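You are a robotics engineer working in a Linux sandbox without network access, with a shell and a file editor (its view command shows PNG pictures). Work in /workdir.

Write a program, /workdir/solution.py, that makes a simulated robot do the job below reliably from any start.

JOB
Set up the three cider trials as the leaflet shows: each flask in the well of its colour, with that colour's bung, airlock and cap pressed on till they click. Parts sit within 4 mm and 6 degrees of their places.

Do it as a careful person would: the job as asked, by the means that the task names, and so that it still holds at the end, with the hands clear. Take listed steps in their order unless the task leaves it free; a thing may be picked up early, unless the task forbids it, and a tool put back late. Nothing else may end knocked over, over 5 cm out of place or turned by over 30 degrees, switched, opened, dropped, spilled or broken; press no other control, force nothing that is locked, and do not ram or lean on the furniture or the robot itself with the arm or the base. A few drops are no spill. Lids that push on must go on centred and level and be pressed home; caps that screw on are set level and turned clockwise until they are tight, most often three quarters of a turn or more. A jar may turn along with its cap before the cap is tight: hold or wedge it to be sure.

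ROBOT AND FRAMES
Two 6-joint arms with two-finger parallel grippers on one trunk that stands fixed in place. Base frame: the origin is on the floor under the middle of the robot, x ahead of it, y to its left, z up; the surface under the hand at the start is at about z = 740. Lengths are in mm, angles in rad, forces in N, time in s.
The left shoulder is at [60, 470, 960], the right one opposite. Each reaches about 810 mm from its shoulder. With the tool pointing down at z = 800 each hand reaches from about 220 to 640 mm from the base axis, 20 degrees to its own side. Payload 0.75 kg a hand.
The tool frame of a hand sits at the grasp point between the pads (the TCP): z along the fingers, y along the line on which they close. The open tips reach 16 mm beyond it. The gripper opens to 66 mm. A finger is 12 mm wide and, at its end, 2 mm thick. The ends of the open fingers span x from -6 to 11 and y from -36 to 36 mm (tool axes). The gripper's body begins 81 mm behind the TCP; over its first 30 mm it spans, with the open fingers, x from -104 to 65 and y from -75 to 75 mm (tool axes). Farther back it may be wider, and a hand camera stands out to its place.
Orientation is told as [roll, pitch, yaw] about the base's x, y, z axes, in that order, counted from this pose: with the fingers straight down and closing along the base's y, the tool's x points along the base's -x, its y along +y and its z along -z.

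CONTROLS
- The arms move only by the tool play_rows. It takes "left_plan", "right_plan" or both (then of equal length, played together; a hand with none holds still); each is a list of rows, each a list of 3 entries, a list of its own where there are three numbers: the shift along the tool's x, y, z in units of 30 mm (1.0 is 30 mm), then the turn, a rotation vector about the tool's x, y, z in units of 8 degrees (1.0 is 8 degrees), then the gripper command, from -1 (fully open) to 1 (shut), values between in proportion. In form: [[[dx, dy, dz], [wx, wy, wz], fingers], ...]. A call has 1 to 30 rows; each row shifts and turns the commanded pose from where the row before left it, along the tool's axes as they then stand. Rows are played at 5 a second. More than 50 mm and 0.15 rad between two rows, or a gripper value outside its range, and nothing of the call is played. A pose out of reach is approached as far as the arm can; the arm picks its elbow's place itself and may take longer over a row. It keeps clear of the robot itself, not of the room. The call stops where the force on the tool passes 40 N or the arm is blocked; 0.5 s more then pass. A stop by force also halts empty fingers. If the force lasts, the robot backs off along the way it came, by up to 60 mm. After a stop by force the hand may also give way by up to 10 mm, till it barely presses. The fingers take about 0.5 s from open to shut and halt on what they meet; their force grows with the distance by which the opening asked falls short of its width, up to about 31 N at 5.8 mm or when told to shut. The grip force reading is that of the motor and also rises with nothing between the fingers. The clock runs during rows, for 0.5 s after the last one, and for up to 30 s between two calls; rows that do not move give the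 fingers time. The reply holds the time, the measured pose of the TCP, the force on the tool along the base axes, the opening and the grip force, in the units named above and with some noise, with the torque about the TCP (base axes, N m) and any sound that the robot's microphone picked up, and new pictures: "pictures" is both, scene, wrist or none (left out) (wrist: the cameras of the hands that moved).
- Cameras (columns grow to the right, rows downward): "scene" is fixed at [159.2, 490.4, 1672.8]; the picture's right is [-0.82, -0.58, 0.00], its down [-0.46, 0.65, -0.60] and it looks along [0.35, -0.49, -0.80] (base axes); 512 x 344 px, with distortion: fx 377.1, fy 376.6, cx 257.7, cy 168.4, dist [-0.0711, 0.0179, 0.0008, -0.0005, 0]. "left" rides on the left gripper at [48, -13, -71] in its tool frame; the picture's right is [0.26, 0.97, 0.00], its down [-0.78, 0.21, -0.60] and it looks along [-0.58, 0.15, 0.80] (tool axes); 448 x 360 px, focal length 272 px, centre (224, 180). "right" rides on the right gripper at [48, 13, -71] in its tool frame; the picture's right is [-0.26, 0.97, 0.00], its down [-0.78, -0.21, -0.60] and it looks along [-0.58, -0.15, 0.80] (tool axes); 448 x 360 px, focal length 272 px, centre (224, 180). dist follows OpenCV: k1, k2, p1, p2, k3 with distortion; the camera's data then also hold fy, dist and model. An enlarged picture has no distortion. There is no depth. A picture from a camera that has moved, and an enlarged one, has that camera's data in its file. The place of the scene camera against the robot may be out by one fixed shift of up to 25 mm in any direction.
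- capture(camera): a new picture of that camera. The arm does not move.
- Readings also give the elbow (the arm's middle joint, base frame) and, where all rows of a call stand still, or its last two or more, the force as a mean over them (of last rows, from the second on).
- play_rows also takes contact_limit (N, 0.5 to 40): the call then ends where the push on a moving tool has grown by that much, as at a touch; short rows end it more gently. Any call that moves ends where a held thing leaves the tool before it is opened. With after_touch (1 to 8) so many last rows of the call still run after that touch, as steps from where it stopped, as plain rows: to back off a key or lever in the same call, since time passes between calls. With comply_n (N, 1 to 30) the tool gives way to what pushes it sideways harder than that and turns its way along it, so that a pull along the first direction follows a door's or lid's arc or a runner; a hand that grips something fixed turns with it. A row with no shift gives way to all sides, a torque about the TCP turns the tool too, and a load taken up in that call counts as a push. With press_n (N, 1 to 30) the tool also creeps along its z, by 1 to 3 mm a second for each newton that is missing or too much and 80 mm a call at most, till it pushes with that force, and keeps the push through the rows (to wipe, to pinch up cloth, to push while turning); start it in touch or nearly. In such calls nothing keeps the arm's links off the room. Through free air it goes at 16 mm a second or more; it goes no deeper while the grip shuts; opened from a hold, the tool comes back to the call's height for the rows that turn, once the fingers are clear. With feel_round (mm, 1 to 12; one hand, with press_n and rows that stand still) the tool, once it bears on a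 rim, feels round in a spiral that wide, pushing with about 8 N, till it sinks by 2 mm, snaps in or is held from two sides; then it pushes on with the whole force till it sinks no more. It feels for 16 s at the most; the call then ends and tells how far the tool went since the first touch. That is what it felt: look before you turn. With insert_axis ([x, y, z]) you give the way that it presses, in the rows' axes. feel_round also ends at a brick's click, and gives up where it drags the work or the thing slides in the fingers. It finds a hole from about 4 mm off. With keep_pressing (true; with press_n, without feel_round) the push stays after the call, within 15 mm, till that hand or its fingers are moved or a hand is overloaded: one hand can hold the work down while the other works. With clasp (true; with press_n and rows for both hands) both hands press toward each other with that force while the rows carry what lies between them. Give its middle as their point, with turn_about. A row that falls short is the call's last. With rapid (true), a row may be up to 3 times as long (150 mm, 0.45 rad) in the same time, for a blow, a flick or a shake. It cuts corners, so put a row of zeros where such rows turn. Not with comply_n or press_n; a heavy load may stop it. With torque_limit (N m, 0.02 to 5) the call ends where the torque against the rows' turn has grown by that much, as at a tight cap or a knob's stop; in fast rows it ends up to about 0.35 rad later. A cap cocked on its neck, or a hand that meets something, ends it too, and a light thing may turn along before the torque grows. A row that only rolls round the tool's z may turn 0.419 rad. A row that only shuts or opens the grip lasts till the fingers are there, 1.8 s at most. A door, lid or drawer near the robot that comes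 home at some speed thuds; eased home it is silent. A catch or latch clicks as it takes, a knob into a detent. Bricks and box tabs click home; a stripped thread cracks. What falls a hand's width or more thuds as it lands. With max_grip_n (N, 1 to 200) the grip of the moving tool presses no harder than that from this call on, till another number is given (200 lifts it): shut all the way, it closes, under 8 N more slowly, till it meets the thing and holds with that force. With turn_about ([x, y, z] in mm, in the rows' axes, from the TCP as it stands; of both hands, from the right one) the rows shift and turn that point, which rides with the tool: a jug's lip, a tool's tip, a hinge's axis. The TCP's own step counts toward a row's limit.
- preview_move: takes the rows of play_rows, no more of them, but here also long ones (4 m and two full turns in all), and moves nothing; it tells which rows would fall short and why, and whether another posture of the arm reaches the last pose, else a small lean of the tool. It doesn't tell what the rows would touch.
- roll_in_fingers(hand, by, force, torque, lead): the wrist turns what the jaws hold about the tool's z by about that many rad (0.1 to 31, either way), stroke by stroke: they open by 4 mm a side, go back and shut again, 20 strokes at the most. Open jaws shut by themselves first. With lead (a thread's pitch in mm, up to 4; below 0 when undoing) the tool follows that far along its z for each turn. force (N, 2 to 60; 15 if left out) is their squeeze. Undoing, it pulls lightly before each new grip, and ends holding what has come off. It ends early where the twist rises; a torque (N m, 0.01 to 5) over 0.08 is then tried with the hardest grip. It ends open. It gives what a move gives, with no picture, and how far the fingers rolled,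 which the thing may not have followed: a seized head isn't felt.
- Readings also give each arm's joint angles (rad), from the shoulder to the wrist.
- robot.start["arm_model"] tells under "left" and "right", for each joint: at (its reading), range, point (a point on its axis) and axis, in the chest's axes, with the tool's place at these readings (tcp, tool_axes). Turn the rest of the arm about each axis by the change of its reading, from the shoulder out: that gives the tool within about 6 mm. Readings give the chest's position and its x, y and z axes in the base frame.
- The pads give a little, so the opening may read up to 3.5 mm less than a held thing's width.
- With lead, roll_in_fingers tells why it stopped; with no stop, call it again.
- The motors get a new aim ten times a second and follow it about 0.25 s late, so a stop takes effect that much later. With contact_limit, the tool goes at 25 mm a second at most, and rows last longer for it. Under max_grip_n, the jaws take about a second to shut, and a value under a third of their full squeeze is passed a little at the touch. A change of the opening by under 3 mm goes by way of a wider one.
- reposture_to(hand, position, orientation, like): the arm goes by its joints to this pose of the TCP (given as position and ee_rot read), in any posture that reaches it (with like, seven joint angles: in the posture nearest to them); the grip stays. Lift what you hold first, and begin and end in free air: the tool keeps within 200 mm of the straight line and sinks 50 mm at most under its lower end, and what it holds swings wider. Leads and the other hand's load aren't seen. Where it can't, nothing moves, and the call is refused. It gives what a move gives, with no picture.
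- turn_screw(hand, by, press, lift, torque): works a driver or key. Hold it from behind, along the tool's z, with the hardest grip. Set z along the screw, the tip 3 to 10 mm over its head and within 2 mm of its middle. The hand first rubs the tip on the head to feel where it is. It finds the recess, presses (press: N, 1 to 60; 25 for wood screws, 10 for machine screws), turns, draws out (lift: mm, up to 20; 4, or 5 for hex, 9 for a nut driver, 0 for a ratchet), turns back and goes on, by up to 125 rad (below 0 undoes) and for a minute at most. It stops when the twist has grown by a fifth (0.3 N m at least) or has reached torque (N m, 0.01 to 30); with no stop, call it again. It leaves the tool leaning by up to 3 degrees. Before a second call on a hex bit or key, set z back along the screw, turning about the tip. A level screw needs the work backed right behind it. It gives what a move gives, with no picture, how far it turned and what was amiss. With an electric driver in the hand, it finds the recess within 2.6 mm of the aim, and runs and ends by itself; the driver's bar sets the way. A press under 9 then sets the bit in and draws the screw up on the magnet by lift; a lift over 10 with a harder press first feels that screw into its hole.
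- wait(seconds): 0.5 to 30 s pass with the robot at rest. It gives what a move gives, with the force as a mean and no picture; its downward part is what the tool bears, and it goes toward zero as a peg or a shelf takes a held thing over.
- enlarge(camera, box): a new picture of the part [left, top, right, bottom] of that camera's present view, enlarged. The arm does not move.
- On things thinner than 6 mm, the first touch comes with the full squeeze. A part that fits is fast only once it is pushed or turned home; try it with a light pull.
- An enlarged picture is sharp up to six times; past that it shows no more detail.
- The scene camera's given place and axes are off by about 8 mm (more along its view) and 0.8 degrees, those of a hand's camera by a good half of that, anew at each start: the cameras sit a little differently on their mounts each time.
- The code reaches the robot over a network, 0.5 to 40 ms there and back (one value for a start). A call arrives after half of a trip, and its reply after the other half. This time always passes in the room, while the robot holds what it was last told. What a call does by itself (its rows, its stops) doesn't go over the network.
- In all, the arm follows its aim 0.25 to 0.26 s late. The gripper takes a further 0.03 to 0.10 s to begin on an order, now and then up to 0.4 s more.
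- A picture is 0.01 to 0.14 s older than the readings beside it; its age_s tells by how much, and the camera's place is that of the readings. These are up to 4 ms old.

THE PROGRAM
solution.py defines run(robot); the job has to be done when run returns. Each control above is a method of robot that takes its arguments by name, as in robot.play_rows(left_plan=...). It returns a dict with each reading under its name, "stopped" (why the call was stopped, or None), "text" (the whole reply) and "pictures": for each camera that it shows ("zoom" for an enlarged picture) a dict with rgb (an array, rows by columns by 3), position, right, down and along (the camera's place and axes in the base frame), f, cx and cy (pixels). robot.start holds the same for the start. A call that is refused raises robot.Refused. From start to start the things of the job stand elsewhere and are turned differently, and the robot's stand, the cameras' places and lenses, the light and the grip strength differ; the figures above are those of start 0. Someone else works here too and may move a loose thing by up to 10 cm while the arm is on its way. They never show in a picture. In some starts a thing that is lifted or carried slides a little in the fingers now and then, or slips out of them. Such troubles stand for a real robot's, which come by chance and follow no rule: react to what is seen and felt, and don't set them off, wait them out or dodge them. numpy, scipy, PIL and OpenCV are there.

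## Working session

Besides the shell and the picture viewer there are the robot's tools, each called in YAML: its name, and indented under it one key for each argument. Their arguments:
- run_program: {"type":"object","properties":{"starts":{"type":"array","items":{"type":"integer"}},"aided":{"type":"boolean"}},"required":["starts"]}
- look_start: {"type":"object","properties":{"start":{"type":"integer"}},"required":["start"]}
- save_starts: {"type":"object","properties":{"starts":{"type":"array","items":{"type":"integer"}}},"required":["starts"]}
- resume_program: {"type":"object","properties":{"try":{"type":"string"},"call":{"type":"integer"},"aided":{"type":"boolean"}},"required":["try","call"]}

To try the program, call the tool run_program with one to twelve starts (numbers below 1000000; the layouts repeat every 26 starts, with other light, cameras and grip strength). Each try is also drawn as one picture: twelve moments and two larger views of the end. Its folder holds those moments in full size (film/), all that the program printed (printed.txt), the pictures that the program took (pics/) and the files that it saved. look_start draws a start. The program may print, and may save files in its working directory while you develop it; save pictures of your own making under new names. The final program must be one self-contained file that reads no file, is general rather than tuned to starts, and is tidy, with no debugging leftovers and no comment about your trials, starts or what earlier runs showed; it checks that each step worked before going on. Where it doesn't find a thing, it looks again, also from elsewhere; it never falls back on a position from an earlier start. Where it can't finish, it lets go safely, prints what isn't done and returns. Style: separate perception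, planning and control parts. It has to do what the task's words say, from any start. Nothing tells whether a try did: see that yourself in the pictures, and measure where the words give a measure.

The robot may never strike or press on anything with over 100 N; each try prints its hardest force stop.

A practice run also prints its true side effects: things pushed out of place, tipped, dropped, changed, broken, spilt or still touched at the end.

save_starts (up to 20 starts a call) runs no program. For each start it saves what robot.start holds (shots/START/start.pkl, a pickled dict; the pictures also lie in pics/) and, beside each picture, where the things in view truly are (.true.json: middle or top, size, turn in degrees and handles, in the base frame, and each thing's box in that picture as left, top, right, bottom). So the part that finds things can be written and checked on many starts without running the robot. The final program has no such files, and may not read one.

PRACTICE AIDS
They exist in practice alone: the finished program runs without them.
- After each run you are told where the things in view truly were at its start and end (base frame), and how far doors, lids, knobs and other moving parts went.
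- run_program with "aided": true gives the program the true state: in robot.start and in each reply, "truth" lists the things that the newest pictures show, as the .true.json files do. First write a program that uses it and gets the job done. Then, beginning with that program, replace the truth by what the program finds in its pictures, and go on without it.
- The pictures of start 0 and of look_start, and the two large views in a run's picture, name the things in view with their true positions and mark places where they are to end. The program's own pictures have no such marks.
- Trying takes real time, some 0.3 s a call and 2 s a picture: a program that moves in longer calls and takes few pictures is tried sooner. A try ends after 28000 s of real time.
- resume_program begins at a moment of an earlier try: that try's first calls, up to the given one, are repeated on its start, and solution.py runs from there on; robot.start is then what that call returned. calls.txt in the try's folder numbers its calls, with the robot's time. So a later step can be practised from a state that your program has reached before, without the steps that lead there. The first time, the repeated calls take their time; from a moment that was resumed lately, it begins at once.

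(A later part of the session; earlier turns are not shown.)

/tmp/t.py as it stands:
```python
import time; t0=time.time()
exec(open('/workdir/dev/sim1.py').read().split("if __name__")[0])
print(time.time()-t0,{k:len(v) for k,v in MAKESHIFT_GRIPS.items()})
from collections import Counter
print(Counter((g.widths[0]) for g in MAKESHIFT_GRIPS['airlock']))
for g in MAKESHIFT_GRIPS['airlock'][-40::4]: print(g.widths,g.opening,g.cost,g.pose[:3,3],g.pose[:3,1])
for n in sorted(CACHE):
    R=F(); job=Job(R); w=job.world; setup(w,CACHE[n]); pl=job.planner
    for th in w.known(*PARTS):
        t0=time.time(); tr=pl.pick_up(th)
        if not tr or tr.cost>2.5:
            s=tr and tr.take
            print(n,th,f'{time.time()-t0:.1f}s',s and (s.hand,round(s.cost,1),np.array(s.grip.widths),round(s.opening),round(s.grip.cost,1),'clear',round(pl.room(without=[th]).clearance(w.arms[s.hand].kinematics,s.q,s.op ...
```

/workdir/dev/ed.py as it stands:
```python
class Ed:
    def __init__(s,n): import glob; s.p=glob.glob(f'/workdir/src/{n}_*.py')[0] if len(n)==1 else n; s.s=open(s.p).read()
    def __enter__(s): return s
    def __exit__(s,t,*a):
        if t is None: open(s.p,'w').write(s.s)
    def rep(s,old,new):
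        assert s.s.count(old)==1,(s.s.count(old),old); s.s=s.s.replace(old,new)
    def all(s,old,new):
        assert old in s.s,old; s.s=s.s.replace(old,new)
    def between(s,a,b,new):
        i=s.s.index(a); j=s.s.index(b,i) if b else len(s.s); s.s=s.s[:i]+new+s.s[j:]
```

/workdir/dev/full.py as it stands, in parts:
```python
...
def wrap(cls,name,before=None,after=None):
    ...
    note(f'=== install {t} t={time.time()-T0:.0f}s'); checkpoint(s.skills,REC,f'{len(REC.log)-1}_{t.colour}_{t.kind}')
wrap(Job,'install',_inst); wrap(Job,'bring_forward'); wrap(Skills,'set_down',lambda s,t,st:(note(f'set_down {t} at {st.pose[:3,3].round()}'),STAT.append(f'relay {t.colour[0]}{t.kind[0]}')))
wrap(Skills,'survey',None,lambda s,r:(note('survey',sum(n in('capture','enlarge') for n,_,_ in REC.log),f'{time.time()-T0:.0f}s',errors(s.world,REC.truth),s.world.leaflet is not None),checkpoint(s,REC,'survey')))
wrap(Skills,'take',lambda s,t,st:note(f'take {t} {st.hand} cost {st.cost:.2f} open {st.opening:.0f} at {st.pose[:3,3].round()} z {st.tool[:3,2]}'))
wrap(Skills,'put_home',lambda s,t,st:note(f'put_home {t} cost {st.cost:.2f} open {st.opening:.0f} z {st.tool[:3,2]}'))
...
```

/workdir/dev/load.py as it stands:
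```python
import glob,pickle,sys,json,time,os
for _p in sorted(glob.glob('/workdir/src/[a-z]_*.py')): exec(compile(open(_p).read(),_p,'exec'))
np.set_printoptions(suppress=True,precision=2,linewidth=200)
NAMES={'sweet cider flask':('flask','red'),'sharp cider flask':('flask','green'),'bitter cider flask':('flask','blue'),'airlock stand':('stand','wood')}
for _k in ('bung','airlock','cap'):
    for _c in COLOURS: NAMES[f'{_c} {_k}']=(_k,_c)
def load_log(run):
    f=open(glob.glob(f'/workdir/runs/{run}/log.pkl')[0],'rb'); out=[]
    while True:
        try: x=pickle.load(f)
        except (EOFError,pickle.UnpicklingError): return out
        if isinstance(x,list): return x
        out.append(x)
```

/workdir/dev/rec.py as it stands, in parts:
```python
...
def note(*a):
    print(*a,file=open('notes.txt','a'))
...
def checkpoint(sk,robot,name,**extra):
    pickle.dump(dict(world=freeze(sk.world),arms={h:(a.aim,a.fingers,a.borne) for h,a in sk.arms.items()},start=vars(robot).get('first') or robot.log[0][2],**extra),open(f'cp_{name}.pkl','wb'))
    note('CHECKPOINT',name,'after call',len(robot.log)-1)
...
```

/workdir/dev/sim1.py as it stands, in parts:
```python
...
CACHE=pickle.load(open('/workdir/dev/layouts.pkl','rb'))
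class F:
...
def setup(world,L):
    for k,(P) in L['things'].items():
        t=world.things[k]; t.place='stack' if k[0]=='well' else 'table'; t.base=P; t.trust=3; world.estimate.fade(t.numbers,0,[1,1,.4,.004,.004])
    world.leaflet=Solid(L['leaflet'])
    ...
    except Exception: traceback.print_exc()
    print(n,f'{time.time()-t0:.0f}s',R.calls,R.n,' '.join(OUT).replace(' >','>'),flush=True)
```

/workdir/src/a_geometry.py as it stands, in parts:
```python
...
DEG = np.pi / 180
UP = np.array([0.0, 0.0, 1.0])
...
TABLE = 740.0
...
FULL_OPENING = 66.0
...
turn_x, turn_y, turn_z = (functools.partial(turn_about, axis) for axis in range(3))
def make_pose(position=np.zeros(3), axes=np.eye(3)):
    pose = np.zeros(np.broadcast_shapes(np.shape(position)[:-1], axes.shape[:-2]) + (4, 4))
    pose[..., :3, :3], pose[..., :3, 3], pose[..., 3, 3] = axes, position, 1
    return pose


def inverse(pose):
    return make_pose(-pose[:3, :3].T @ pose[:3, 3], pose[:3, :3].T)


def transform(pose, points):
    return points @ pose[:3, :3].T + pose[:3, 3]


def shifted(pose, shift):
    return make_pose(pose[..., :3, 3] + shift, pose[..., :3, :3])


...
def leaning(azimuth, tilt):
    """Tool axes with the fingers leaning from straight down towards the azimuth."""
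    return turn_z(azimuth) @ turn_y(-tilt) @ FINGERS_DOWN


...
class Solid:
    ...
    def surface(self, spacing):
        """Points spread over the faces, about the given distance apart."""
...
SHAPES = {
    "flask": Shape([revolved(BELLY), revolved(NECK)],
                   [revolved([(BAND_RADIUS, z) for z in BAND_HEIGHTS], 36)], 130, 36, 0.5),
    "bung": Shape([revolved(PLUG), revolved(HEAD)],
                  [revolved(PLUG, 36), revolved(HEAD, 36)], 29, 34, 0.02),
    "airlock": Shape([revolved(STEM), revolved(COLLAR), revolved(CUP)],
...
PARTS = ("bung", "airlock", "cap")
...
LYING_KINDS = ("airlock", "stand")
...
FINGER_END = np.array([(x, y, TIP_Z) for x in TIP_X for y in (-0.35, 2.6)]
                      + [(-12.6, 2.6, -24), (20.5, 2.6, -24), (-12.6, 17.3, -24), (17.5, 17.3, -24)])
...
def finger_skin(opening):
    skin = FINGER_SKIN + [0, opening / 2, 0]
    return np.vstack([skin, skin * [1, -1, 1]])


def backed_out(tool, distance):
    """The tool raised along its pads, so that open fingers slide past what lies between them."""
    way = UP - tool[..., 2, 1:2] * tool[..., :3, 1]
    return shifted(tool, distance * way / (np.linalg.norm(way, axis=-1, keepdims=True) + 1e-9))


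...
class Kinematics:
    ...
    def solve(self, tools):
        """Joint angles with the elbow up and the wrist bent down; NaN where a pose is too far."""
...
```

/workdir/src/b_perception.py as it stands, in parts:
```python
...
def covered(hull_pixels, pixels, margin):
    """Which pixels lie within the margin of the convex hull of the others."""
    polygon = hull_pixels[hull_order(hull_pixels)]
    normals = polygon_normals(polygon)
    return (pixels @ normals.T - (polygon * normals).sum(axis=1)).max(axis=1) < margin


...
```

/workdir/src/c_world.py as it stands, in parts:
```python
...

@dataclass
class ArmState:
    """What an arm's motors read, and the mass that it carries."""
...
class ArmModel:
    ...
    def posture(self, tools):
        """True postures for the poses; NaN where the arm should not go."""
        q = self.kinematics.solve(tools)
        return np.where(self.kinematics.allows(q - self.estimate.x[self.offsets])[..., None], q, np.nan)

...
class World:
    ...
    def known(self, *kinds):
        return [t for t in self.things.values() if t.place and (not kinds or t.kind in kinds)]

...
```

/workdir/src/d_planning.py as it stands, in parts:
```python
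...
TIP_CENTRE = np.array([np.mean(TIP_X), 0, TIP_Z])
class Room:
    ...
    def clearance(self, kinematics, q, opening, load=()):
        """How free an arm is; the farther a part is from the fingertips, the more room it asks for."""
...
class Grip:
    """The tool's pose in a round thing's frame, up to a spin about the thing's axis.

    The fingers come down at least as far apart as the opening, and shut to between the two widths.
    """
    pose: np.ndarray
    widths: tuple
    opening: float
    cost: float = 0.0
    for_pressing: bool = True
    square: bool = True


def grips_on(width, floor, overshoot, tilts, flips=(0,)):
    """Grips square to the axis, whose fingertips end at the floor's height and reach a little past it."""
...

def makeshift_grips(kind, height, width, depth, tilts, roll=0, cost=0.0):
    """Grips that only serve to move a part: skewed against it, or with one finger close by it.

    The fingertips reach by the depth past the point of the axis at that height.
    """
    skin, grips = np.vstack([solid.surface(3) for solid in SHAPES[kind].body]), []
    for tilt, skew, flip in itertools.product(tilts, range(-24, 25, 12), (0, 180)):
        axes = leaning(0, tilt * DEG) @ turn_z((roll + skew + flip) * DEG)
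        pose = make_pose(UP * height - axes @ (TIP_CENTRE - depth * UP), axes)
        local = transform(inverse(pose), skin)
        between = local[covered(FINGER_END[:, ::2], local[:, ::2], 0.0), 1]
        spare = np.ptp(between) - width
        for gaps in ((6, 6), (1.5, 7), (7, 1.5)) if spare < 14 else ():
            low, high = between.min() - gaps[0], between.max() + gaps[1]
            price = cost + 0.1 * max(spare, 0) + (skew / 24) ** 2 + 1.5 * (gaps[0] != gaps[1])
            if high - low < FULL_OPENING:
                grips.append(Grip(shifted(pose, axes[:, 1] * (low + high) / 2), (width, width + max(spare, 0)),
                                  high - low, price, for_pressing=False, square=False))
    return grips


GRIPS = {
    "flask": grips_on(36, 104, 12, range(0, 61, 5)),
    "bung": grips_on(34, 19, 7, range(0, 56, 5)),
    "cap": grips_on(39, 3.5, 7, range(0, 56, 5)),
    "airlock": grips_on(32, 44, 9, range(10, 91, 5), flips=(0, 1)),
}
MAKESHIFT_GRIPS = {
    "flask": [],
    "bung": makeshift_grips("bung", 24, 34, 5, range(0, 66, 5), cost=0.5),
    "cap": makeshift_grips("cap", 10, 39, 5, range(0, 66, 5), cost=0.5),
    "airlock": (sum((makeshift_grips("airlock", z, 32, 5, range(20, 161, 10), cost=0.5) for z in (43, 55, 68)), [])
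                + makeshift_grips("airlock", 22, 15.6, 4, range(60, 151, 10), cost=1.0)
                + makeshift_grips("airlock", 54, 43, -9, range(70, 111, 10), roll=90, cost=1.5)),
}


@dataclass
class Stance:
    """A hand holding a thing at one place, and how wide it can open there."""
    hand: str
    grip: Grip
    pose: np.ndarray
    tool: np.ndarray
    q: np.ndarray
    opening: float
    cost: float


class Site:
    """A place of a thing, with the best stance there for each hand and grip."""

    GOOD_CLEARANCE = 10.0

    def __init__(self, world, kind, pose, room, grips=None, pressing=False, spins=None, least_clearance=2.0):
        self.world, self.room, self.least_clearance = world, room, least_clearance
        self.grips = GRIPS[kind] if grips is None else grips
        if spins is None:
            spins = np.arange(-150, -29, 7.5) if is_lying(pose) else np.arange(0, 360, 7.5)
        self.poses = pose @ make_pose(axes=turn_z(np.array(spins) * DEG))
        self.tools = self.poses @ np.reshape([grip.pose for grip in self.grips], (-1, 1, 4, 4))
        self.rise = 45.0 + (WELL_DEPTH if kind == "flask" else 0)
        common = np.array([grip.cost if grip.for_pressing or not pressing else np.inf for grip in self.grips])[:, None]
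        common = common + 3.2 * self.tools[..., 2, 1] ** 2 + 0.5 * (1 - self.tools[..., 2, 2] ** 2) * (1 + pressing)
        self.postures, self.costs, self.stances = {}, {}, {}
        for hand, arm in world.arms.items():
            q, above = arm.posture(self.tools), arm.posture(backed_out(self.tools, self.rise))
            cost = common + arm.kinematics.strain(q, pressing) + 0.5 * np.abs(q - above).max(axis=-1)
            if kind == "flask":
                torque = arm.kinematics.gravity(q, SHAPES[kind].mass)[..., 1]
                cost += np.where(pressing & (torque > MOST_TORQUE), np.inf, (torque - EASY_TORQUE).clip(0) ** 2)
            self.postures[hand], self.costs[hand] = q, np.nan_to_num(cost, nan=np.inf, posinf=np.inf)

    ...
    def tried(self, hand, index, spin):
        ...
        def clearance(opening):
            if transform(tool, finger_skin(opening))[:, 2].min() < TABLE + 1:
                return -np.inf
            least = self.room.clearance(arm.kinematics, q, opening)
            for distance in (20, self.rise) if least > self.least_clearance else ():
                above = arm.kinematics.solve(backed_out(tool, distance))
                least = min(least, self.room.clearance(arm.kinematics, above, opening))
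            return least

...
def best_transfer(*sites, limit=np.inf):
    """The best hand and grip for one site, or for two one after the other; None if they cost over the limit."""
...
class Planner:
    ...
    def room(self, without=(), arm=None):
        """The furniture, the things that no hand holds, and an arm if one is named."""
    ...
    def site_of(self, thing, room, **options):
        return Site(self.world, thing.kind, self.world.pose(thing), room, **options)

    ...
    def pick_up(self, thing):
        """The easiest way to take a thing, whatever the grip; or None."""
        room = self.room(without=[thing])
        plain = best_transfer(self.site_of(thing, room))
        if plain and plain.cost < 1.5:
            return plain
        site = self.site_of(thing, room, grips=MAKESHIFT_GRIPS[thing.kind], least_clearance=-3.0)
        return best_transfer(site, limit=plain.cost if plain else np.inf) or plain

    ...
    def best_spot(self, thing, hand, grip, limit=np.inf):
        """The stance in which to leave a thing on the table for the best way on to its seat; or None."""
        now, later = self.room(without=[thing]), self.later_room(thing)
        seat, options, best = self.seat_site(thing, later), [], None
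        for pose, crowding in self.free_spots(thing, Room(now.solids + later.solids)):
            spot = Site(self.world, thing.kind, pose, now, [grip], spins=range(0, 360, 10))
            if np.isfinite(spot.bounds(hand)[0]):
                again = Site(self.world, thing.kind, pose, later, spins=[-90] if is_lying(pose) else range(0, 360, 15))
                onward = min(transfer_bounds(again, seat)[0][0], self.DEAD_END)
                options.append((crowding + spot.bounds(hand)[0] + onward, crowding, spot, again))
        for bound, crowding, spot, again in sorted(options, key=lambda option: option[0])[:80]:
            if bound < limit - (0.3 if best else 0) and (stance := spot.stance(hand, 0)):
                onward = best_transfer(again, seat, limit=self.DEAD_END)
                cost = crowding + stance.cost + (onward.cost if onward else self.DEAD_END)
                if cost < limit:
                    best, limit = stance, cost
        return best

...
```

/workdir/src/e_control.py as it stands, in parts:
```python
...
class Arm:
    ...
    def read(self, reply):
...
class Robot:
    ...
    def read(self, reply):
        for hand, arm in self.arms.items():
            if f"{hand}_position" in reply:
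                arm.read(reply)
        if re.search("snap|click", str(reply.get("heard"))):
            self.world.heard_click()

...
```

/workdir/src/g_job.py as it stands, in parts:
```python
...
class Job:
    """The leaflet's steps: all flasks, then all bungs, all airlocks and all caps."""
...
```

```bash
cd /workdir; cat > /tmp/e1.py <<'E'
exec(open('/workdir/dev/ed.py').read())
with Ed('d') as e:
    e.between('def makeshift_grips','@dataclass\nclass Stance','''GRIPS = {
    "flask": grips_on(36, 104, 12, range(0, 61, 5)),
    "bung": grips_on(34, 19, 7, range(0, 56, 5)),
    "cap": grips_on(39, 3.5, 7, range(0, 56, 5)),
    "airlock": grips_on(32, 44, 9, range(10, 91, 5), flips=(0, 1)),
}

# Where else a part can be held: the height of a point on its axis, its width there, how far the fingertips
# reach past that point, the tool's tilts and its roll (degrees), and a cost.
HOLDS = {
    "flask": [],
    "bung": [(24, 34, 5, range(0, 66, 5), 0, 0.5)],
    "cap": [(10, 39, 5, range(0, 66, 5), 0, 0.5)],
    "airlock": [*((height, 32, 4, range(20, 161, 10), 0, 0.5) for height in (39, 49, 60, 70)),
                (21, 15.6, 4, range(60, 151, 10), 0, 1.0),
                (54, 43, -9, range(70, 111, 10), 90, 1.5)],
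}


@functools.cache
def makeshift_grips(kind):
    """Grips that only serve to move a part: on any hold, also askew or with one finger close by."""
    skin, grips = np.vstack([solid.surface(3) for solid in SHAPES[kind].body]), []
    for height, width, depth, tilts, roll, cost in HOLDS[kind]:
        for tilt, skew, flip in itertools.product(tilts, range(-36, 37, 12), (0, 180)):
            axes = leaning(0, tilt * DEG) @ turn_z((roll + skew + flip) * DEG)
            pose = make_pose(UP * height - axes @ (TIP_CENTRE - depth * UP), axes)
            local = transform(inverse(pose), skin)
            between = local[covered(FINGER_END[:, ::2], local[:, ::2], 0.0), 1]
            spare = max(np.ptp(between) - width, 0)
            for gaps in ((6, 6), (1.5, 7), (7, 1.5)):
                low, high = between.min() - gaps[0], between.max() + gaps[1]
                price = cost + 0.1 * spare + (skew / 24) ** 2 + 1.5 * (gaps[0] != gaps[1])
                if spare < 14 and high - low < FULL_OPENING:
                    grips.append(Grip(shifted(pose, axes[:, 1] * (low + high) / 2), (width, width + spare),
                                      high - low, price, for_pressing=False, square=False))
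    return grips


''')
    e.rep('grips=MAKESHIFT_GRIPS[thing.kind]','grips=makeshift_grips(thing.kind)')
E
python /tmp/e1.py; sed -i '/MAKESHIFT_GRIPS/d' /tmp/t.py; OMP_NUM_THREADS=1 python /tmp/t.py; (OMP_NUM_THREADS=1 timeout 500 python dev/sim1.py 0 9 12 16 > dev/o1.txt 2>&1 &  OMP_NUM_THREADS=1 timeout 500 python dev/sim1.py 2 20 7 5 > dev/o2.txt 2>&1; wait); cat dev/o1.txt dev/o2.txt
```

```text
0 red airlock 2.6s None
9 blue airlock 0.5s ('left', np.float64(4.2), array([43.  , 47.62]), 66, np.float64(3.0), 'clear', np.float64(5.5), array([-0.72,  1.19,  0.72,  0.36,  0.47, -0.24]))
9 blue cap 3.0s ('left', np.float64(5.9), array([39.  , 39.51]), 52, np.float64(1.6), 'clear', np.float64(-0.9), array([-0.68,  1.17,  0.64,  0.05,  1.07,  2.54]))
12 green airlock 2.0s ('left', np.float64(8.4), array([32.  , 32.73]), 41, np.float64(2.3), 'clear', np.float64(-2.8), array([-0.57,  1.09,  1.03, -1.13,  0.39,  1.27]))
20 red airlock 0.7s ('left', np.float64(3.8), array([32.  , 33.19]), 45, np.float64(0.9), 'clear', np.float64(1.0), array([-0.56,  1.19,  0.71, -0.18,  0.56,  0.48]))
Not done: the red airlock is not in place; no hand can bring the red airlock to its place.
Not done: the red cap is not in place; what it goes on is not there.
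0 66s 276 1727 gaL0.1>T0.1 baL0.2>T0.1 bcL1.8>T0.7 gfR0.2>1.0 rfR0.1>T0.1 rfL0.2>0.8 bfR0.1>0.2 gbL0.8>1.2 rbL0.1>0.8 bbR0.1>0.5 gaL0.3>0.7 !no hand can bring the red airlock to its place !no hand can bring the red airlock to its place !no hand can bring the red airlock to its place !no hand can bring the red airlock to its place !no hand can bring the red airlock to its place !no hand can bring the red airlock to its place !no hand can bring the red airlock to its place (noview1) baR0.8>1.0 gcL1.0>0.8 bcR0.1>0.2
Not done: the green flask is not in place; there is no place to leave the blue cap.
Not done: the red flask is not in place; there is no place to leave the blue cap.
Not done: the blue flask is not in place; there is no place to leave the blue cap.
Not done: the green bung is not in place; what it goes on is not there.
Not done: the red bung is not in place; what it goes on is not there.
Not done: the blue bung is not in place; what it goes on is not there.
Not done: the green airlock is not in place; what it goes on is not there.
Not done: the red airlock is not in place; what it goes on is not there.
Not done: the blue airlock is not in place; what it goes on is not there.
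Not done: the green cap is not in place; what it goes on is not there.
Not done: the red cap is not in place; what it goes on is not there.
Not done: the blue cap is not in place; there is no place to leave the blue cap.
9 51s 57 463 gaL0.0>T0.5 raL2.1[w43]>T0.3 baL4.2[w43]>T0.2 bcL5.9[w39] !there is no place to leave the blue cap !there is no place to leave the blue cap !there is no place to leave the blue cap !there is no place to leave the blue cap !there is no place to leave the blue cap !there is no place to leave the blue cap !there is no place to leave the blue cap !there is no place to leave the blue cap !there is no place to leave the blue cap !there is no place to leave the blue cap !there is no place to leave the blue cap !there is no place to leave the blue cap !there is no place to leave the blue cap !there is no place to leave the blue cap !there is no place to leave the blue cap !there is no place to leave the blue cap !there is no place to leave the blue cap !there is no place to leave the blue cap !there is no place to leave the blue cap !there is no place to leave the blue cap !there is no place to leave the blue cap !there is no place to leave the blue cap !there is no place to leave the blue cap !there is no place to leave the blue cap !there is no place to leave the blue cap !there is no place to leave the blue cap !there is no place to leave the blue cap !there is no place to leave the blue cap
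Not done: the green flask is not in place; there is no place to leave the blue airlock.
Not done: the red flask is not in place; there is no place to leave the blue airlock.
Not done: the blue flask is not in place; there is no place to leave the blue airlock.
Not done: the green bung is not in place; what it goes on is not there.
Not done: the red bung is not in place; what it goes on is not there.
Not done: the blue bung is not in place; what it goes on is not there.
Not done: the green airlock is not in place; there is no place to leave the blue airlock.
Not done: the red airlock is not in place; there is no place to leave the blue airlock.
Not done: the blue airlock is not in place; there is no place to leave the blue airlock.
Not done: the green cap is not in place; what it goes on is not there.
Not done: the red cap is not in place; what it goes on is not there.
Not done: the blue cap is not in place; what it goes on is not there.
12 109s 24 151 gbL0.0>T0.0 baL0.1 !there is no place to leave the blue airlock !there is no place to leave the blue airlock !there is no place to leave the blue airlock !there is no place to leave the blue airlock !there is no place to leave the blue airlock !there is no place to leave the blue airlock !there is no place to leave the blue airlock !there is no place to leave the blue airlock !there is no place to leave the blue airlock !there is no place to leave the blue airlock !there is no place to leave the blue airlock !there is no place to leave the blue airlock !there is no place to leave the blue airlock !there is no place to leave the blue airlock !there is no place to leave the blue airlock !there is no place to leave the blue airlock !there is no place to leave the blue airlock !there is no place to leave the blue airlock !there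 is no place to leave the blue airlock !there is no place to leave the blue airlock !there is no place to leave the blue airlock !there is no place to leave the blue airlock !there is no place to leave the blue airlock !there is no place to leave the blue airlock !there is no place to leave the blue airlock !there is no place to leave the blue airlock !there is no place to leave the blue airlock !there is no place to leave the blue airlock !there is no place to leave the blue airlock !there is no place to leave the blue airlock !there is no place to leave the blue airlock !there is no place to leave the blue airlock !there is no place to leave the blue airlock !there is no place to leave the blue airlock !there is no place to leave the blue airlock !there is no place to leave the blue airlock !there is no place to leave the blue airlock !there is no place to leave the blue airlock !there is no place to leave the blue airlock !there is no place to leave the blue airlock !there is no place to leave the blue airlock !there is no place to leave the blue airlock
The three trials are set up.
16 48s 324 2115 bcR0.4>T0.0 gbL0.7>T0.2 baR1.8[w32]>T0.7 raL2.1[w43]>T0.2 gfR0.4>0.3 rfR0.2>0.2 bfR0.1>0.1 gbR0.1>0.5 rbL0.8>1.1 bbR0.1>0.6 gaR1.2>1.3 raL0.3>0.6 baR1.2>1.2 gcR0.1>0.1 (noview1) rcR0.1>0.2 bcR0.1>0.1
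The three trials are set up.
2 45s 294 1981 raL2.1[w16]>T0.8 baR2.1[w16]>T0.5 gfR0.1>0.2 rfR0.2>1.1 bfR0.2>0.2 gbL0.8>1.1 rbL0.3>0.8 bbR0.0>0.5 gaL1.4>0.8 raL0.6>0.7 baR0.4>1.6 gcR0.1>0.2 rcL0.4>0.4 bcR0.1>0.1
The three trials are set up.
20 43s 336 2079 bbL0.1>T0.0 gaL0.1>T0.5 baL2.4[w32]>T0.2 raL1.3[w32]>T0.8 gfR0.4>1.2 rfR0.1>T0.4 rfL0.2>0.9 bfR0.2>0.3 gbR0.1>0.9 rbL0.1>0.8 bbR0.1>0.5 gaL0.4>0.7 raL0.3>0.8 baR0.5>1.0 gcR0.5>0.5 rcL0.6>0.4 bcR0.2>0.4
The three trials are set up.
7 57s 337 2241 bbL0.0>T0.0 gcL0.3>T0.2 baL1.3[w32]>T0.4 raR1.4[w16]>T1.0 gaL1.8[w43]>T0.3 gfR0.1>0.2 rfR0.8>0.9 bfR0.1>0.1 gbR0.1>0.6 rbL0.1>0.8 bbR0.0>0.5 gaL0.3>0.7 raR0.8>0.7 baR1.0>1.2 gcR0.1>0.2 rcL0.6>0.4 bcR0.1>0.2
The three trials are set up.
5 47s 349 2183 bbL0.1>T0.0 baL0.1>T0.4 bcL0.2>T0.2 gaL0.3>T0.1 gcR0.7>T0.6 raL2.1[w32]>T0.1 gfR0.1>0.2 rfR0.8>0.9 bfR0.2>0.2 gbL1.0>1.1 rbL0.1>0.8 bbR0.0>0.5 gaL0.3>0.7 raL0.3>0.7 baR0.8>1.2 gcR0.1>0.2 rcL0.5>0.4 bcR0.0>0.1
```

```bash
cd /workdir; cat > /tmp/t2.py <<'E'
exec(open('/workdir/dev/sim1.py').read().split("if __name__")[0])
R=F(); job=Job(R); w=job.world; setup(w,CACHE[0]); pl=job.planner; th=w.things['airlock','red']; room=pl.room(without=w.known(*PARTS))
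S=pl.site_of(th,room,grips=makeshift_grips('airlock')); k=w.arms['right'].kinematics; out=[]
print(len(S.grips),np.isfinite(S.costs['right']).sum(), np.isfinite(w.arms['right'].posture(S.tools)[...,0]).sum())
for i,s in zip(*np.nonzero(np.isfinite(w.arms['right'].posture(S.tools)[...,0]))):
    g=S.grips[i]; T=S.tools[i,s]; q=k.solve(T)
    out.append((round(room.clearance(k,q,g.opening),1),[round(room.clearance(k,k.solve(backed_out(T,d)),g.opening),1) for d in (20,45)],round(transform(T,finger_skin(g.opening))[:,2].min()-TABLE,1),g.widths[0],round(g.cost,1),round(S.costs['right'][i,s],1),str(q),str(k.solve(backed_out(T,45)))))
for o in sorted(out)[::-1][:12]: print(*o)
E
OMP_NUM_THREADS=1 python /tmp/t2.py
```

```text
2901 1018 1158
-4.6 [np.float64(6.5), np.float64(25.0)] 7.3 15.6 3.8 4.4 [ 0.56  1.2   0.69  0.5   0.66 -0.56] [ 0.55  1.13  0.68  0.46  0.73 -0.52]
-5.4 [np.float64(4.9), np.float64(23.9)] 9.8 15.6 2.9 3.4 [ 0.56  1.2   0.69  0.5   0.66 -0.77] [ 0.56  1.12  0.71  0.46  0.72 -0.72]
-5.6 [np.float64(6.3), np.float64(25.0)] 7.3 15.6 3.8 4.6 [0.55 1.17 0.77 0.54 0.62 2.54] [0.54 1.1  0.77 0.49 0.69 2.59]
-6.0 [np.float64(4.7), np.float64(24.0)] 9.6 15.6 3.8 4.2 [ 0.59  1.14  0.83  0.43  0.49 -0.58] [ 0.59  1.05  0.85  0.38  0.56 -0.53]
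-6.0 [np.float64(3.7), np.float64(23.5)] 9.6 15.6 3.8 4.6 [0.62 1.2  0.65 0.12 0.72 2.86] [0.62 1.12 0.67 0.11 0.78 2.88]
-6.2 [np.float64(5.0), np.float64(25.7)] 8.1 15.6 3.8 4.4 [ 0.57  1.19  0.71  0.5   0.65 -0.56] [ 0.56  1.12  0.71  0.46  0.72 -0.51]
-6.4 [np.float64(5.7), np.float64(25.6)] 7.4 15.6 2.3 2.9 [ 0.56  1.2   0.7   0.5   0.65 -0.56] [ 0.55  1.12  0.7   0.46  0.73 -0.51]
-6.7 [np.float64(4.7), np.float64(23.9)] 9.8 15.6 2.9 3.6 [0.55 1.18 0.76 0.53 0.62 2.33] [0.55 1.09 0.78 0.49 0.68 2.38]
-7.1 [np.float64(5.6), np.float64(24.7)] 8.8 32 4.7 5.1 [ 0.63  1.17  0.78  0.21  0.41 -0.22] [ 0.63  1.08  0.81  0.19  0.48 -0.2 ]
-7.2 [np.float64(2.4), np.float64(21.3)] 7.9 15.6 3.8 4.2 [ 0.66  1.17  0.72 -0.06  0.61 -0.17] [ 0.67  1.09  0.74 -0.07  0.68 -0.16]
-7.4 [np.float64(4.8), np.float64(25.7)] 8.1 15.6 3.8 4.6 [0.56 1.16 0.79 0.54 0.61 2.54] [0.55 1.09 0.79 0.49 0.68 2.59]
-7.5 [np.float64(5.6), np.float64(25.6)] 7.4 15.6 2.3 3.1 [0.56 1.17 0.78 0.54 0.61 2.54] [0.55 1.09 0.78 0.49 0.68 2.59]
```

```bash
cd /workdir; cat > /tmp/e1.py <<'E'
exec(open('/workdir/dev/ed.py').read())
with Ed('d') as e:
    e.between('# Where else a part','@dataclass\nclass Stance','''# Where else a part can be held: the height of a point on its axis, how far the fingertips reach past that
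# point, the tool's tilts (degrees), the width, the angle of the axis to the pads (degrees), and a cost.
HOLDS = {
    "flask": [],
    "bung": [(24, 5, range(0, 66, 5), 34, 0, 0.5)],
    "cap": [(10, 5, range(0, 66, 5), 39, 0, 0.5)],
    "airlock": [*((height, 4, range(30, 151, 10), 32, 0, 0.5) for height in (39, 49, 60, 70)),
                (21, 4, range(60, 151, 10), 15.6, 0, 1.0),
                (32, -9, range(60, 101, 5), 43, 90, 1.5)],
}


@functools.cache
def makeshift_grips(kind):
    """Grips that only serve to move a part: on any hold, also askew or with one finger close by."""
    skin, grips = np.vstack([solid.surface(3) for solid in SHAPES[kind].body]), []
    for height, depth, tilts, width, angle, cost in HOLDS[kind]:
        for tilt, roll in itertools.product(tilts, range(0, 360, 10)):
            axes = leaning(0, tilt * DEG) @ turn_z(roll * DEG)
            skew = abs(np.arcsin(min(abs(axes[2, 1]), 1)) / DEG - angle)
            pose = make_pose(UP * height - axes @ (TIP_CENTRE - depth * UP), axes)
            local = transform(inverse(pose), skin)
            between = local[covered(FINGER_END[:, ::2], local[:, ::2], 0.0), 1]
            spare = np.ptp(between) - width
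            for gaps in ((6, 6), (1, 7), (7, 1)) if skew < 36 and -2 < spare < 14 else ():
                low, high = between.min() - gaps[0], between.max() + gaps[1]
                price = cost + 0.1 * abs(spare) + (skew / 24) ** 2 + 1.5 * (gaps[0] != gaps[1])
                if high - low < FULL_OPENING and (tilt or roll == 0):
                    grips.append(Grip(shifted(pose, axes[:, 1] * (low + high) / 2), (width, width + max(spare, 0)),
                                      high - low, price, square=False))
    return grips


''')
    e.rep('''    for_pressing: bool = True
''','')
    e.rep('''        common = np.array([grip.cost if grip.for_pressing or not pressing else np.inf for grip in self.grips])[:, None]
        common = common + 3.2 * self.tools[..., 2, 1] ** 2 + 0.5 * (1 - self.tools[..., 2, 2] ** 2) * (1 + pressing)
''','''        common = 3.2 * self.tools[..., 2, 1] ** 2 + 0.5 * (1 - self.tools[..., 2, 2] ** 2) * (1 + pressing)
        common += np.array([grip.cost for grip in self.grips])[:, None]
''')
    e.rep('''spins=None, least_clearance=2.0):
        self.world, self.room, self.least_clearance = world, room, least_clearance
''','''spins=None, least_clearance=2.0, floor=1.0):
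        self.world, self.room, self.least_clearance, self.floor = world, room, least_clearance, TABLE + floor
''')
    e.rep('.min() < TABLE + 1:','.min() < self.floor:')
    e.rep('least_clearance=-3.0','least_clearance=-7.0')
    e.rep('''        plain = best_transfer(self.site_of(thing, room))
        if plain and plain.cost < 1.5:
            return plain
''','''        plain = best_transfer(self.site_of(thing, room, grips=[
            grip for grip in GRIPS[thing.kind] if thing.kind not in LYING_KINDS or abs(grip.pose[2, 2]) < 0.7]))
        if plain and plain.cost < 1.5:
            return plain
''')
    e.rep('''[grip], spins=range(0, 360, 10))''','''[grip], spins=range(0, 360, 10), floor=-5.0)''')
with Ed('/workdir/dev/sim1.py') as e:
    e.rep(".replace(' >','>')",".replace(' >','>')[:700]")
E
python /tmp/e1.py; OMP_NUM_THREADS=1 python /tmp/t.py; (OMP_NUM_THREADS=1 timeout 500 python dev/sim1.py 0 9 8 23 > dev/o1.txt 2>&1 &  OMP_NUM_THREADS=1 timeout 500 python dev/sim1.py 12 4 1 3 > dev/o2.txt 2>&1; wait); cat dev/o1.txt dev/o2.txt | cut -c1-700
```

```text
0 red airlock 1.9s ('right', np.float64(10.6), array([32.  , 42.99]), 66, np.float64(3.8), 'clear', np.float64(-4.2), array([0.64, 1.17, 0.78, 0.21, 0.41, 0.03]))
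9 red airlock 0.8s ('left', np.float64(2.9), array([43.  , 44.76]), 66, np.float64(1.7), 'clear', np.float64(4.2), array([-0.64,  1.09,  0.8 , -0.16,  0.73,  0.16]))
9 blue airlock 0.3s ('left', np.float64(3.3), array([43.  , 52.73]), 66, np.float64(2.8), 'clear', np.float64(8.9), array([-0.7 ,  1.15,  0.81,  0.37,  0.42, -0.48]))
9 blue cap 2.1s ('left', np.float64(6.0), array([39.  , 39.22]), 51, np.float64(0.6), 'clear', np.float64(-2.4), array([-0.7 ,  1.18,  0.61,  0.09,  1.1 ,  2.46]))
12 green airlock 3.7s ('left', np.float64(7.0), array([32.  , 33.09]), 45, np.float64(0.7), 'clear', np.float64(-3.5), array([-0.57,  1.15,  0.81, -0.64,  0.62,  0.74]))
20 red airlock 1.9s ('left', np.float64(4.2), array([32.  , 33.09]), 45, np.float64(0.7), 'clear', np.float64(0.1), array([-0.56,  1.19,  0.71, -0.18,  0.56,  0.45]))
The three trials are set up.
0 44s 334 2151 gaL0.1>T0.1 baL0.2>T0.1 bcL1.8>T0.7 raR10.6[w32]>T1.5 gfR0.2>1.0 rfR0.1>T0.1 rfL0.2>0.8 bfR0.1>0.2 gbL0.8>1.2 rbL0.1>0.8 bbR0.1>0.5 gaL0.3>0.7 raR0.5>0.8 baR0.8>1.0 gcL1.0>0.8 rcL0.6>0.4 bcR0.1>0.2
The three trials are set up.
9 65s 351 2383 gaL0.0>T0.5 raL2.9[w43]>T0.2 baL3.3[w43]>T0.3 bcL6.0[w39]>T0.4 gfR0.5>0.7 rfR0.1>T0.1 rfL3.7 (drag)>1.1 !the left hand has no free path>T0.8 rfL0.1>0.1 bfR0.1>0.1 gbL0.6>0.9 rbL1.5>0.7 bbL0.8>1.2 gaL0.4>0.7 raL0.4>1.0 baL0.3>0.7 (noview1) gcR0.4>0.4 rcL0.1>0.2 bcR0.2>0.2
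The three trials are set up.
8 33s 302 1828 baL1.0[w32]>T0.5 gbL1.3>T0.1 gfL0.2>0.4 rfR0.1>T0.1 rfL0.1>0.1 bfL4.5 (drag)>2.2 gbL0.1>0.6 rbL0.1>0.5 bbL0.3>1.1 gaL0.9>1.0 raL1.0>1.1 baR0.7>0.7 gcL0.1>0.2 rcL0.0>0.1 bcL0.7>0.5
The three trials are set up.
23 28s 290 1886 gaR1.1[w32]>T0.3 gfR0.3>0.9 rfR0.1>T0.1 rfL0.1>0.2 bfR0.1>0.1 gbL0.2>0.8 rbL0.1>0.5 bbL0.7>1.2 gaL0.5>0.7 raL0.9>1.0 baR1.5>1.0 gcL0.7>0.4 rcL0.1>0.2 bcR0.1>0.2
The three trials are set up.
12 63s 324 2150 gbL0.0>T0.0 baR0.8>T0.3 raL2.1[w43]>T0.2 gaL4.6[w32]>T1.0 gfR0.1>0.2 rfR0.8>0.9 bfR0.1>0.1 gbR0.1>0.6 rbR0.2>1.1 bbR0.0>0.5 gaR0.8>1.0 raL0.3>0.7 baR0.4>1.1 (noview1) gcR0.1>0.2 rcL0.9>0.7 bcR0.1>0.1
The three trials are set up.
4 24s 288 1786 gaL0.2>T0.5 gfR0.3>0.8 rfR0.1>T0.1 rfL0.2>0.3 bfR0.1>0.1 gbR0.1>0.9 rbL0.1>0.8 bbR0.1>0.7 gaL0.4>0.7 raL0.9>1.3 baL1.4>0.7 gcL0.7>0.4 rcL0.1>0.2 bcR0.1>0.2
The three trials are set up.
1 32s 308 1896 bbL0.1>T0.1 raL0.2>T0.1 gfR0.2>0.9 rfR0.1>T0.1 rfL0.1>0.1 bfR0.1>0.2 gbL0.3>0.9 rbL0.1>0.8 bbR0.1>0.5 gaL0.6>0.7 raL0.3>1.0 baL0.7>0.7 gcL0.7>0.4 rcL0.1>0.2 bcL1.0>0.7
The three trials are set up.
3 30s 307 2017 gaL0.7[w32]>T0.2 gfR0.1>T0.1 gfL0.1>0.2 rfR0.1>T0.1 rfL0.1>0.1 bfR0.2>0.6 gbL0.5>1.4 rbL0.1>0.5 bbL0.6>0.9 gaR0.8>0.7 raL0.9>1.4 baL0.8>0.8 gcL0.4>0.2 rcL0.1>0.1 bcR0.1>0.3
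```

```bash
cd /workdir; cat > dev/early.py <<'E'
Job.install=lambda s,t:None
Job.finish=lambda s:None
E
python - <<'E'
exec(open('/workdir/dev/ed.py').read())
with Ed('/workdir/dev/full.py') as e:
    e.rep("f'take {t} {st.hand} cost {st.cost:.2f} open {st.opening:.0f}","f'take {t} {st.hand} cost {st.cost:.2f} widths {np.array(st.grip.widths)} sq {st.grip.square} q {st.q} open {st.opening:.0f}")
    e.rep("wrap(Job,'bring_forward');","wrap(Job,'bring_forward',lambda s,t:(note(f'=== forward {t} t={time.time()-T0:.0f}s'),checkpoint(s.skills,REC,f'{len(REC.log)-1}_fw_{t.colour}_{t.kind}')));")
E
cat dev/build.py; python dev/build.py rec full early
```

```text
import sys,glob
parts=sorted(glob.glob('/workdir/src/[a-z]_*.py'))+[f'/workdir/dev/{n}.py' for n in sys.argv[1:]]
open('/workdir/solution.py','w').write('\n\n'.join(open(p).read().strip('\n')+'\n' for p in parts))
```

run_program:
  starts: [0,16,9,2]
  aided: true

```text
start 0: the program ran to its end; ended at 236 s after 135 calls; force stops 0; side effects: none; picture: runs/019_start0/film.png
truly, at the start (base frame, mm): sweet cider flask middle [560.0, -334.0, 805.0], turned -138.0 degrees; sharp cider flask middle [594.0, -478.0, 805.0], turned -139.0 degrees; bitter cider flask middle [342.0, -168.0, 805.0], turned 104.0 degrees; red bung middle [450.0, 134.0, 754.0], turned 35.0 degrees; red airlock middle [630.0, -28.0, 756.0], turned -24.0 degrees; red cap middle [445.0, 226.0, 748.0], turned -126.0 degrees; green bung middle [520.0, 319.0, 754.0], turned 145.0 degrees; green airlock middle [531.0, 203.0, 756.0], turned 92.0 degrees; green cap middle [608.0, 412.0, 748.0], turned 125.0 degrees; blue bung middle [436.0, -121.0, 754.0], turned -50.0 degrees; blue airlock middle [313.0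, 217.0, 756.0], turned 124.0 degrees; blue cap middle [659.0, 92.0, 748.0], turned 81.0 degrees; airlock stand middle [645.0, 235.0, 750.0], turned -90.0 degrees
truly, at the end (base frame, mm): sweet cider flask middle [560.0, -334.0, 805.0], turned -138.0 degrees; sharp cider flask middle [594.0, -478.0, 805.0], turned -139.0 degrees; bitter cider flask middle [342.0, -168.0, 805.0], turned 104.0 degrees; red bung middle [450.0, 134.0, 754.0], turned 35.0 degrees; red airlock middle [329.0, 216.0, 756.0], turned -27.0 degrees; red cap middle [445.0, 226.0, 748.0], turned -126.0 degrees; green bung middle [520.0, 319.0, 754.0], turned 145.0 degrees; green airlock middle [465.0, 484.0, 756.0], turned 90.0 degrees; green cap middle [608.0, 412.0, 748.0], turned 125.0 degrees; blue bung middle [436.0, -121.0, 754.0], turned -50.0 degrees; blue airlock middle [341.0, -18.0, 756.0], turned 29.0 degrees; blue cap middle [303.0, 90.0, 748.0], turned -116.0 degrees; airlock stand middle [645.0, 235.0, 750.0], turned -90.0 degrees
323s 136 calls; relay ga | relay ba | 79:the left hand does not get where it is sent | 89:the blue cap is not where it was | relay bc | relay ra

start 16: the program ran to its end; ended at 230 s after 120 calls; force stops 0; side effects: none; picture: runs/019_start16/film.png
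truly, at the start (base frame, mm): sweet cider flask middle [304.0, -305.0, 805.0], turned 58.0 degrees; sharp cider flask middle [665.0, -594.0, 805.0], turned 86.0 degrees; bitter cider flask middle [410.0, -510.0, 805.0], turned 0.0 degrees; red bung middle [455.0, 233.0, 754.0], turned 163.0 degrees; red airlock middle [694.0, 100.0, 756.0], turned -22.0 degrees; red cap middle [380.0, -42.0, 748.0], turned 118.0 degrees; green bung middle [529.0, -13.0, 754.0], turned 28.0 degrees; green airlock middle [382.0, 59.0, 756.0], turned -12.0 degrees; green cap middle [320.0, -139.0, 748.0], turned -176.0 degrees; blue bung middle [294.0, 98.0, 754.0], turned 104.0 degrees; blue airlock middle [596.0, -56.0, 756.0], turned 152.0 degrees; blue cap middle [577.0, -193.0, 748.0], turned -97.0 degrees; airlock stand middle [595.0, 85.0, 750.0], turned -90.0 degrees; cider trial leaflet middle [716.0, -263.0, 873.0], turned -90.0 degrees
truly, at the end (base frame, mm): sweet cider flask middle [304.0, -305.0, 805.0], turned 58.0 degrees; sharp cider flask middle [665.0, -594.0, 805.0], turned 86.0 degrees; bitter cider flask middle [410.0, -510.0, 805.0], turned 0.0 degrees; red bung middle [455.0, 233.0, 754.0], turned 163.0 degrees; red airlock middle [873.0, 244.0, 756.0], turned 43.0 degrees; red cap middle [380.0, -42.0, 748.0], turned 118.0 degrees; green bung middle [279.0, -212.0, 754.0], turned 28.0 degrees; green airlock middle [382.0, 59.0, 756.0], turned -12.0 degrees; green cap middle [320.0, -139.0, 748.0], turned -176.0 degrees; blue bung middle [294.0, 98.0, 754.0], turned 104.0 degrees; blue airlock middle [503.0, -466.0, 756.0], turned 33.0 degrees; blue cap middle [272.0, -1.0, 748.0], turned 120.0 degrees; cider trial leaflet middle [716.0, -263.0, 873.0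], turned -90.0 degrees; airlock stand middle [595.0, 85.0, 750.0], turned -90.0 degrees
315s 121 calls; relay bc | relay gb | 89:the fingers shut to 0 mm and not on the red a | relay ba

start 9: the program ran to its end; ended at 383 s after 179 calls; force stops 0; side effects: none; picture: runs/019_start9/film.png
truly, at the start (base frame, mm): sweet cider flask middle [480.0, -355.0, 805.0], turned 90.0 degrees; sharp cider flask middle [674.0, -284.0, 805.0], turned -146.0 degrees; bitter cider flask middle [304.0, -97.0, 805.0], turned 132.0 degrees; red bung middle [589.0, 141.0, 754.0], turned -23.0 degrees; red airlock middle [584.0, 30.0, 756.0], turned -41.0 degrees; red cap middle [507.0, 325.0, 748.0], turned 140.0 degrees; green bung middle [393.0, 434.0, 754.0], turned 56.0 degrees; green airlock middle [392.0, 101.0, 756.0], turned 47.0 degrees; green cap middle [350.0, 23.0, 748.0], turned -70.0 degrees; blue bung middle [347.0, 281.0, 754.0], turned 53.0 degrees; blue airlock middle [640.0, 25.0, 756.0], turned -14.0 degrees; blue cap middle [569.0, 69.0, 748.0], turned 89.0 degrees
truly, at the end (base frame, mm): sweet cider flask middle [480.0, -355.0, 805.0], turned 90.0 degrees; sharp cider flask middle [674.0, -284.0, 805.0], turned -146.0 degrees; bitter cider flask middle [304.0, -97.0, 805.0], turned 132.0 degrees; red bung middle [589.0, 141.0, 754.0], turned -23.0 degrees; red airlock middle [301.0, 374.0, 756.0], turned -90.0 degrees; red cap middle [507.0, 325.0, 748.0], turned 140.0 degrees; green bung middle [393.0, 434.0, 754.0], turned 56.0 degrees; green airlock middle [278.0, 238.0, 756.0], turned -149.0 degrees; green cap middle [350.0, 23.0, 748.0], turned -70.0 degrees; blue bung middle [347.0, 281.0, 754.0], turned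 53.0 degrees; blue airlock middle [680.0, -3.0, 756.0], turned 167.0 degrees; blue cap middle [259.0, -1.0, 748.0], turned -22.0 degrees; airlock stand middle [595.0, 285.0, 750.0], turned -90.0 degrees
467s 180 calls; relay ga | 84:the fingers shut to 0 mm and not on the blue  | 108:the fingers shut to 0 mm and not on the blue | relay ra | 155:the left hand does not get where it is sent | relay bc

start 2: the program ran to its end; ended at 141 s after 69 calls; force stops 0; side effects: none; picture: runs/019_start2/film.png
truly, at the start (base frame, mm): sweet cider flask middle [611.0, -418.0, 805.0], turned -111.0 degrees; sharp cider flask middle [453.0, -497.0, 805.0], turned 85.0 degrees; bitter cider flask middle [590.0, -212.0, 805.0], turned 69.0 degrees; red bung middle [494.0, 375.0, 754.0], turned -76.0 degrees; red airlock middle [616.0, 33.0, 756.0], turned -3.0 degrees; red cap middle [536.0, 318.0, 748.0], turned 177.0 degrees; green bung middle [396.0, 301.0, 754.0], turned -103.0 degrees; green airlock middle [502.0, 131.0, 756.0], turned -119.0 degrees; green cap middle [282.0, -15.0, 748.0], turned 177.0 degrees; blue bung middle [381.0, -16.0, 754.0], turned -138.0 degrees; blue airlock middle [614.0, -100.0, 756.0], turned 27.0 degrees; blue cap middle [378.0, -169.0, 748.0], turned -91.0 degrees; cider trial leaflet middle [800.0, -45.0, 873.0], turned -95.0 degrees; airlock stand middle [595.0, 185.0, 750.0], turned -90.0 degrees
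truly, at the end (base frame, mm): sweet cider flask middle [611.0, -418.0, 805.0], turned -111.0 degrees; sharp cider flask middle [453.0, -497.0, 805.0], turned 85.0 degrees; bitter cider flask middle [590.0, -212.0, 805.0], turned 69.0 degrees; red bung middle [494.0, 375.0, 754.0], turned -76.0 degrees; red airlock middle [354.0, 195.0, 756.0], turned 118.0 degrees; red cap middle [536.0, 318.0, 748.0], turned 177.0 degrees; green bung middle [396.0, 301.0, 754.0], turned -103.0 degrees; green airlock middle [502.0, 131.0, 756.0], turned -119.0 degrees; green cap middle [282.0, -15.0, 748.0], turned 177.0 degrees; blue bung middle [381.0, -16.0, 754.0], turned -138.0 degrees; blue airlock middle [407.0, -375.0, 756.0], turned 89.0 degrees; blue cap middle [378.0, -169.0, 748.0], turned -91.0 degrees; airlock stand middle [595.0, 185.0, 750.0], turned -90.0 degrees
188s 70 calls; relay ra | relay ba
```

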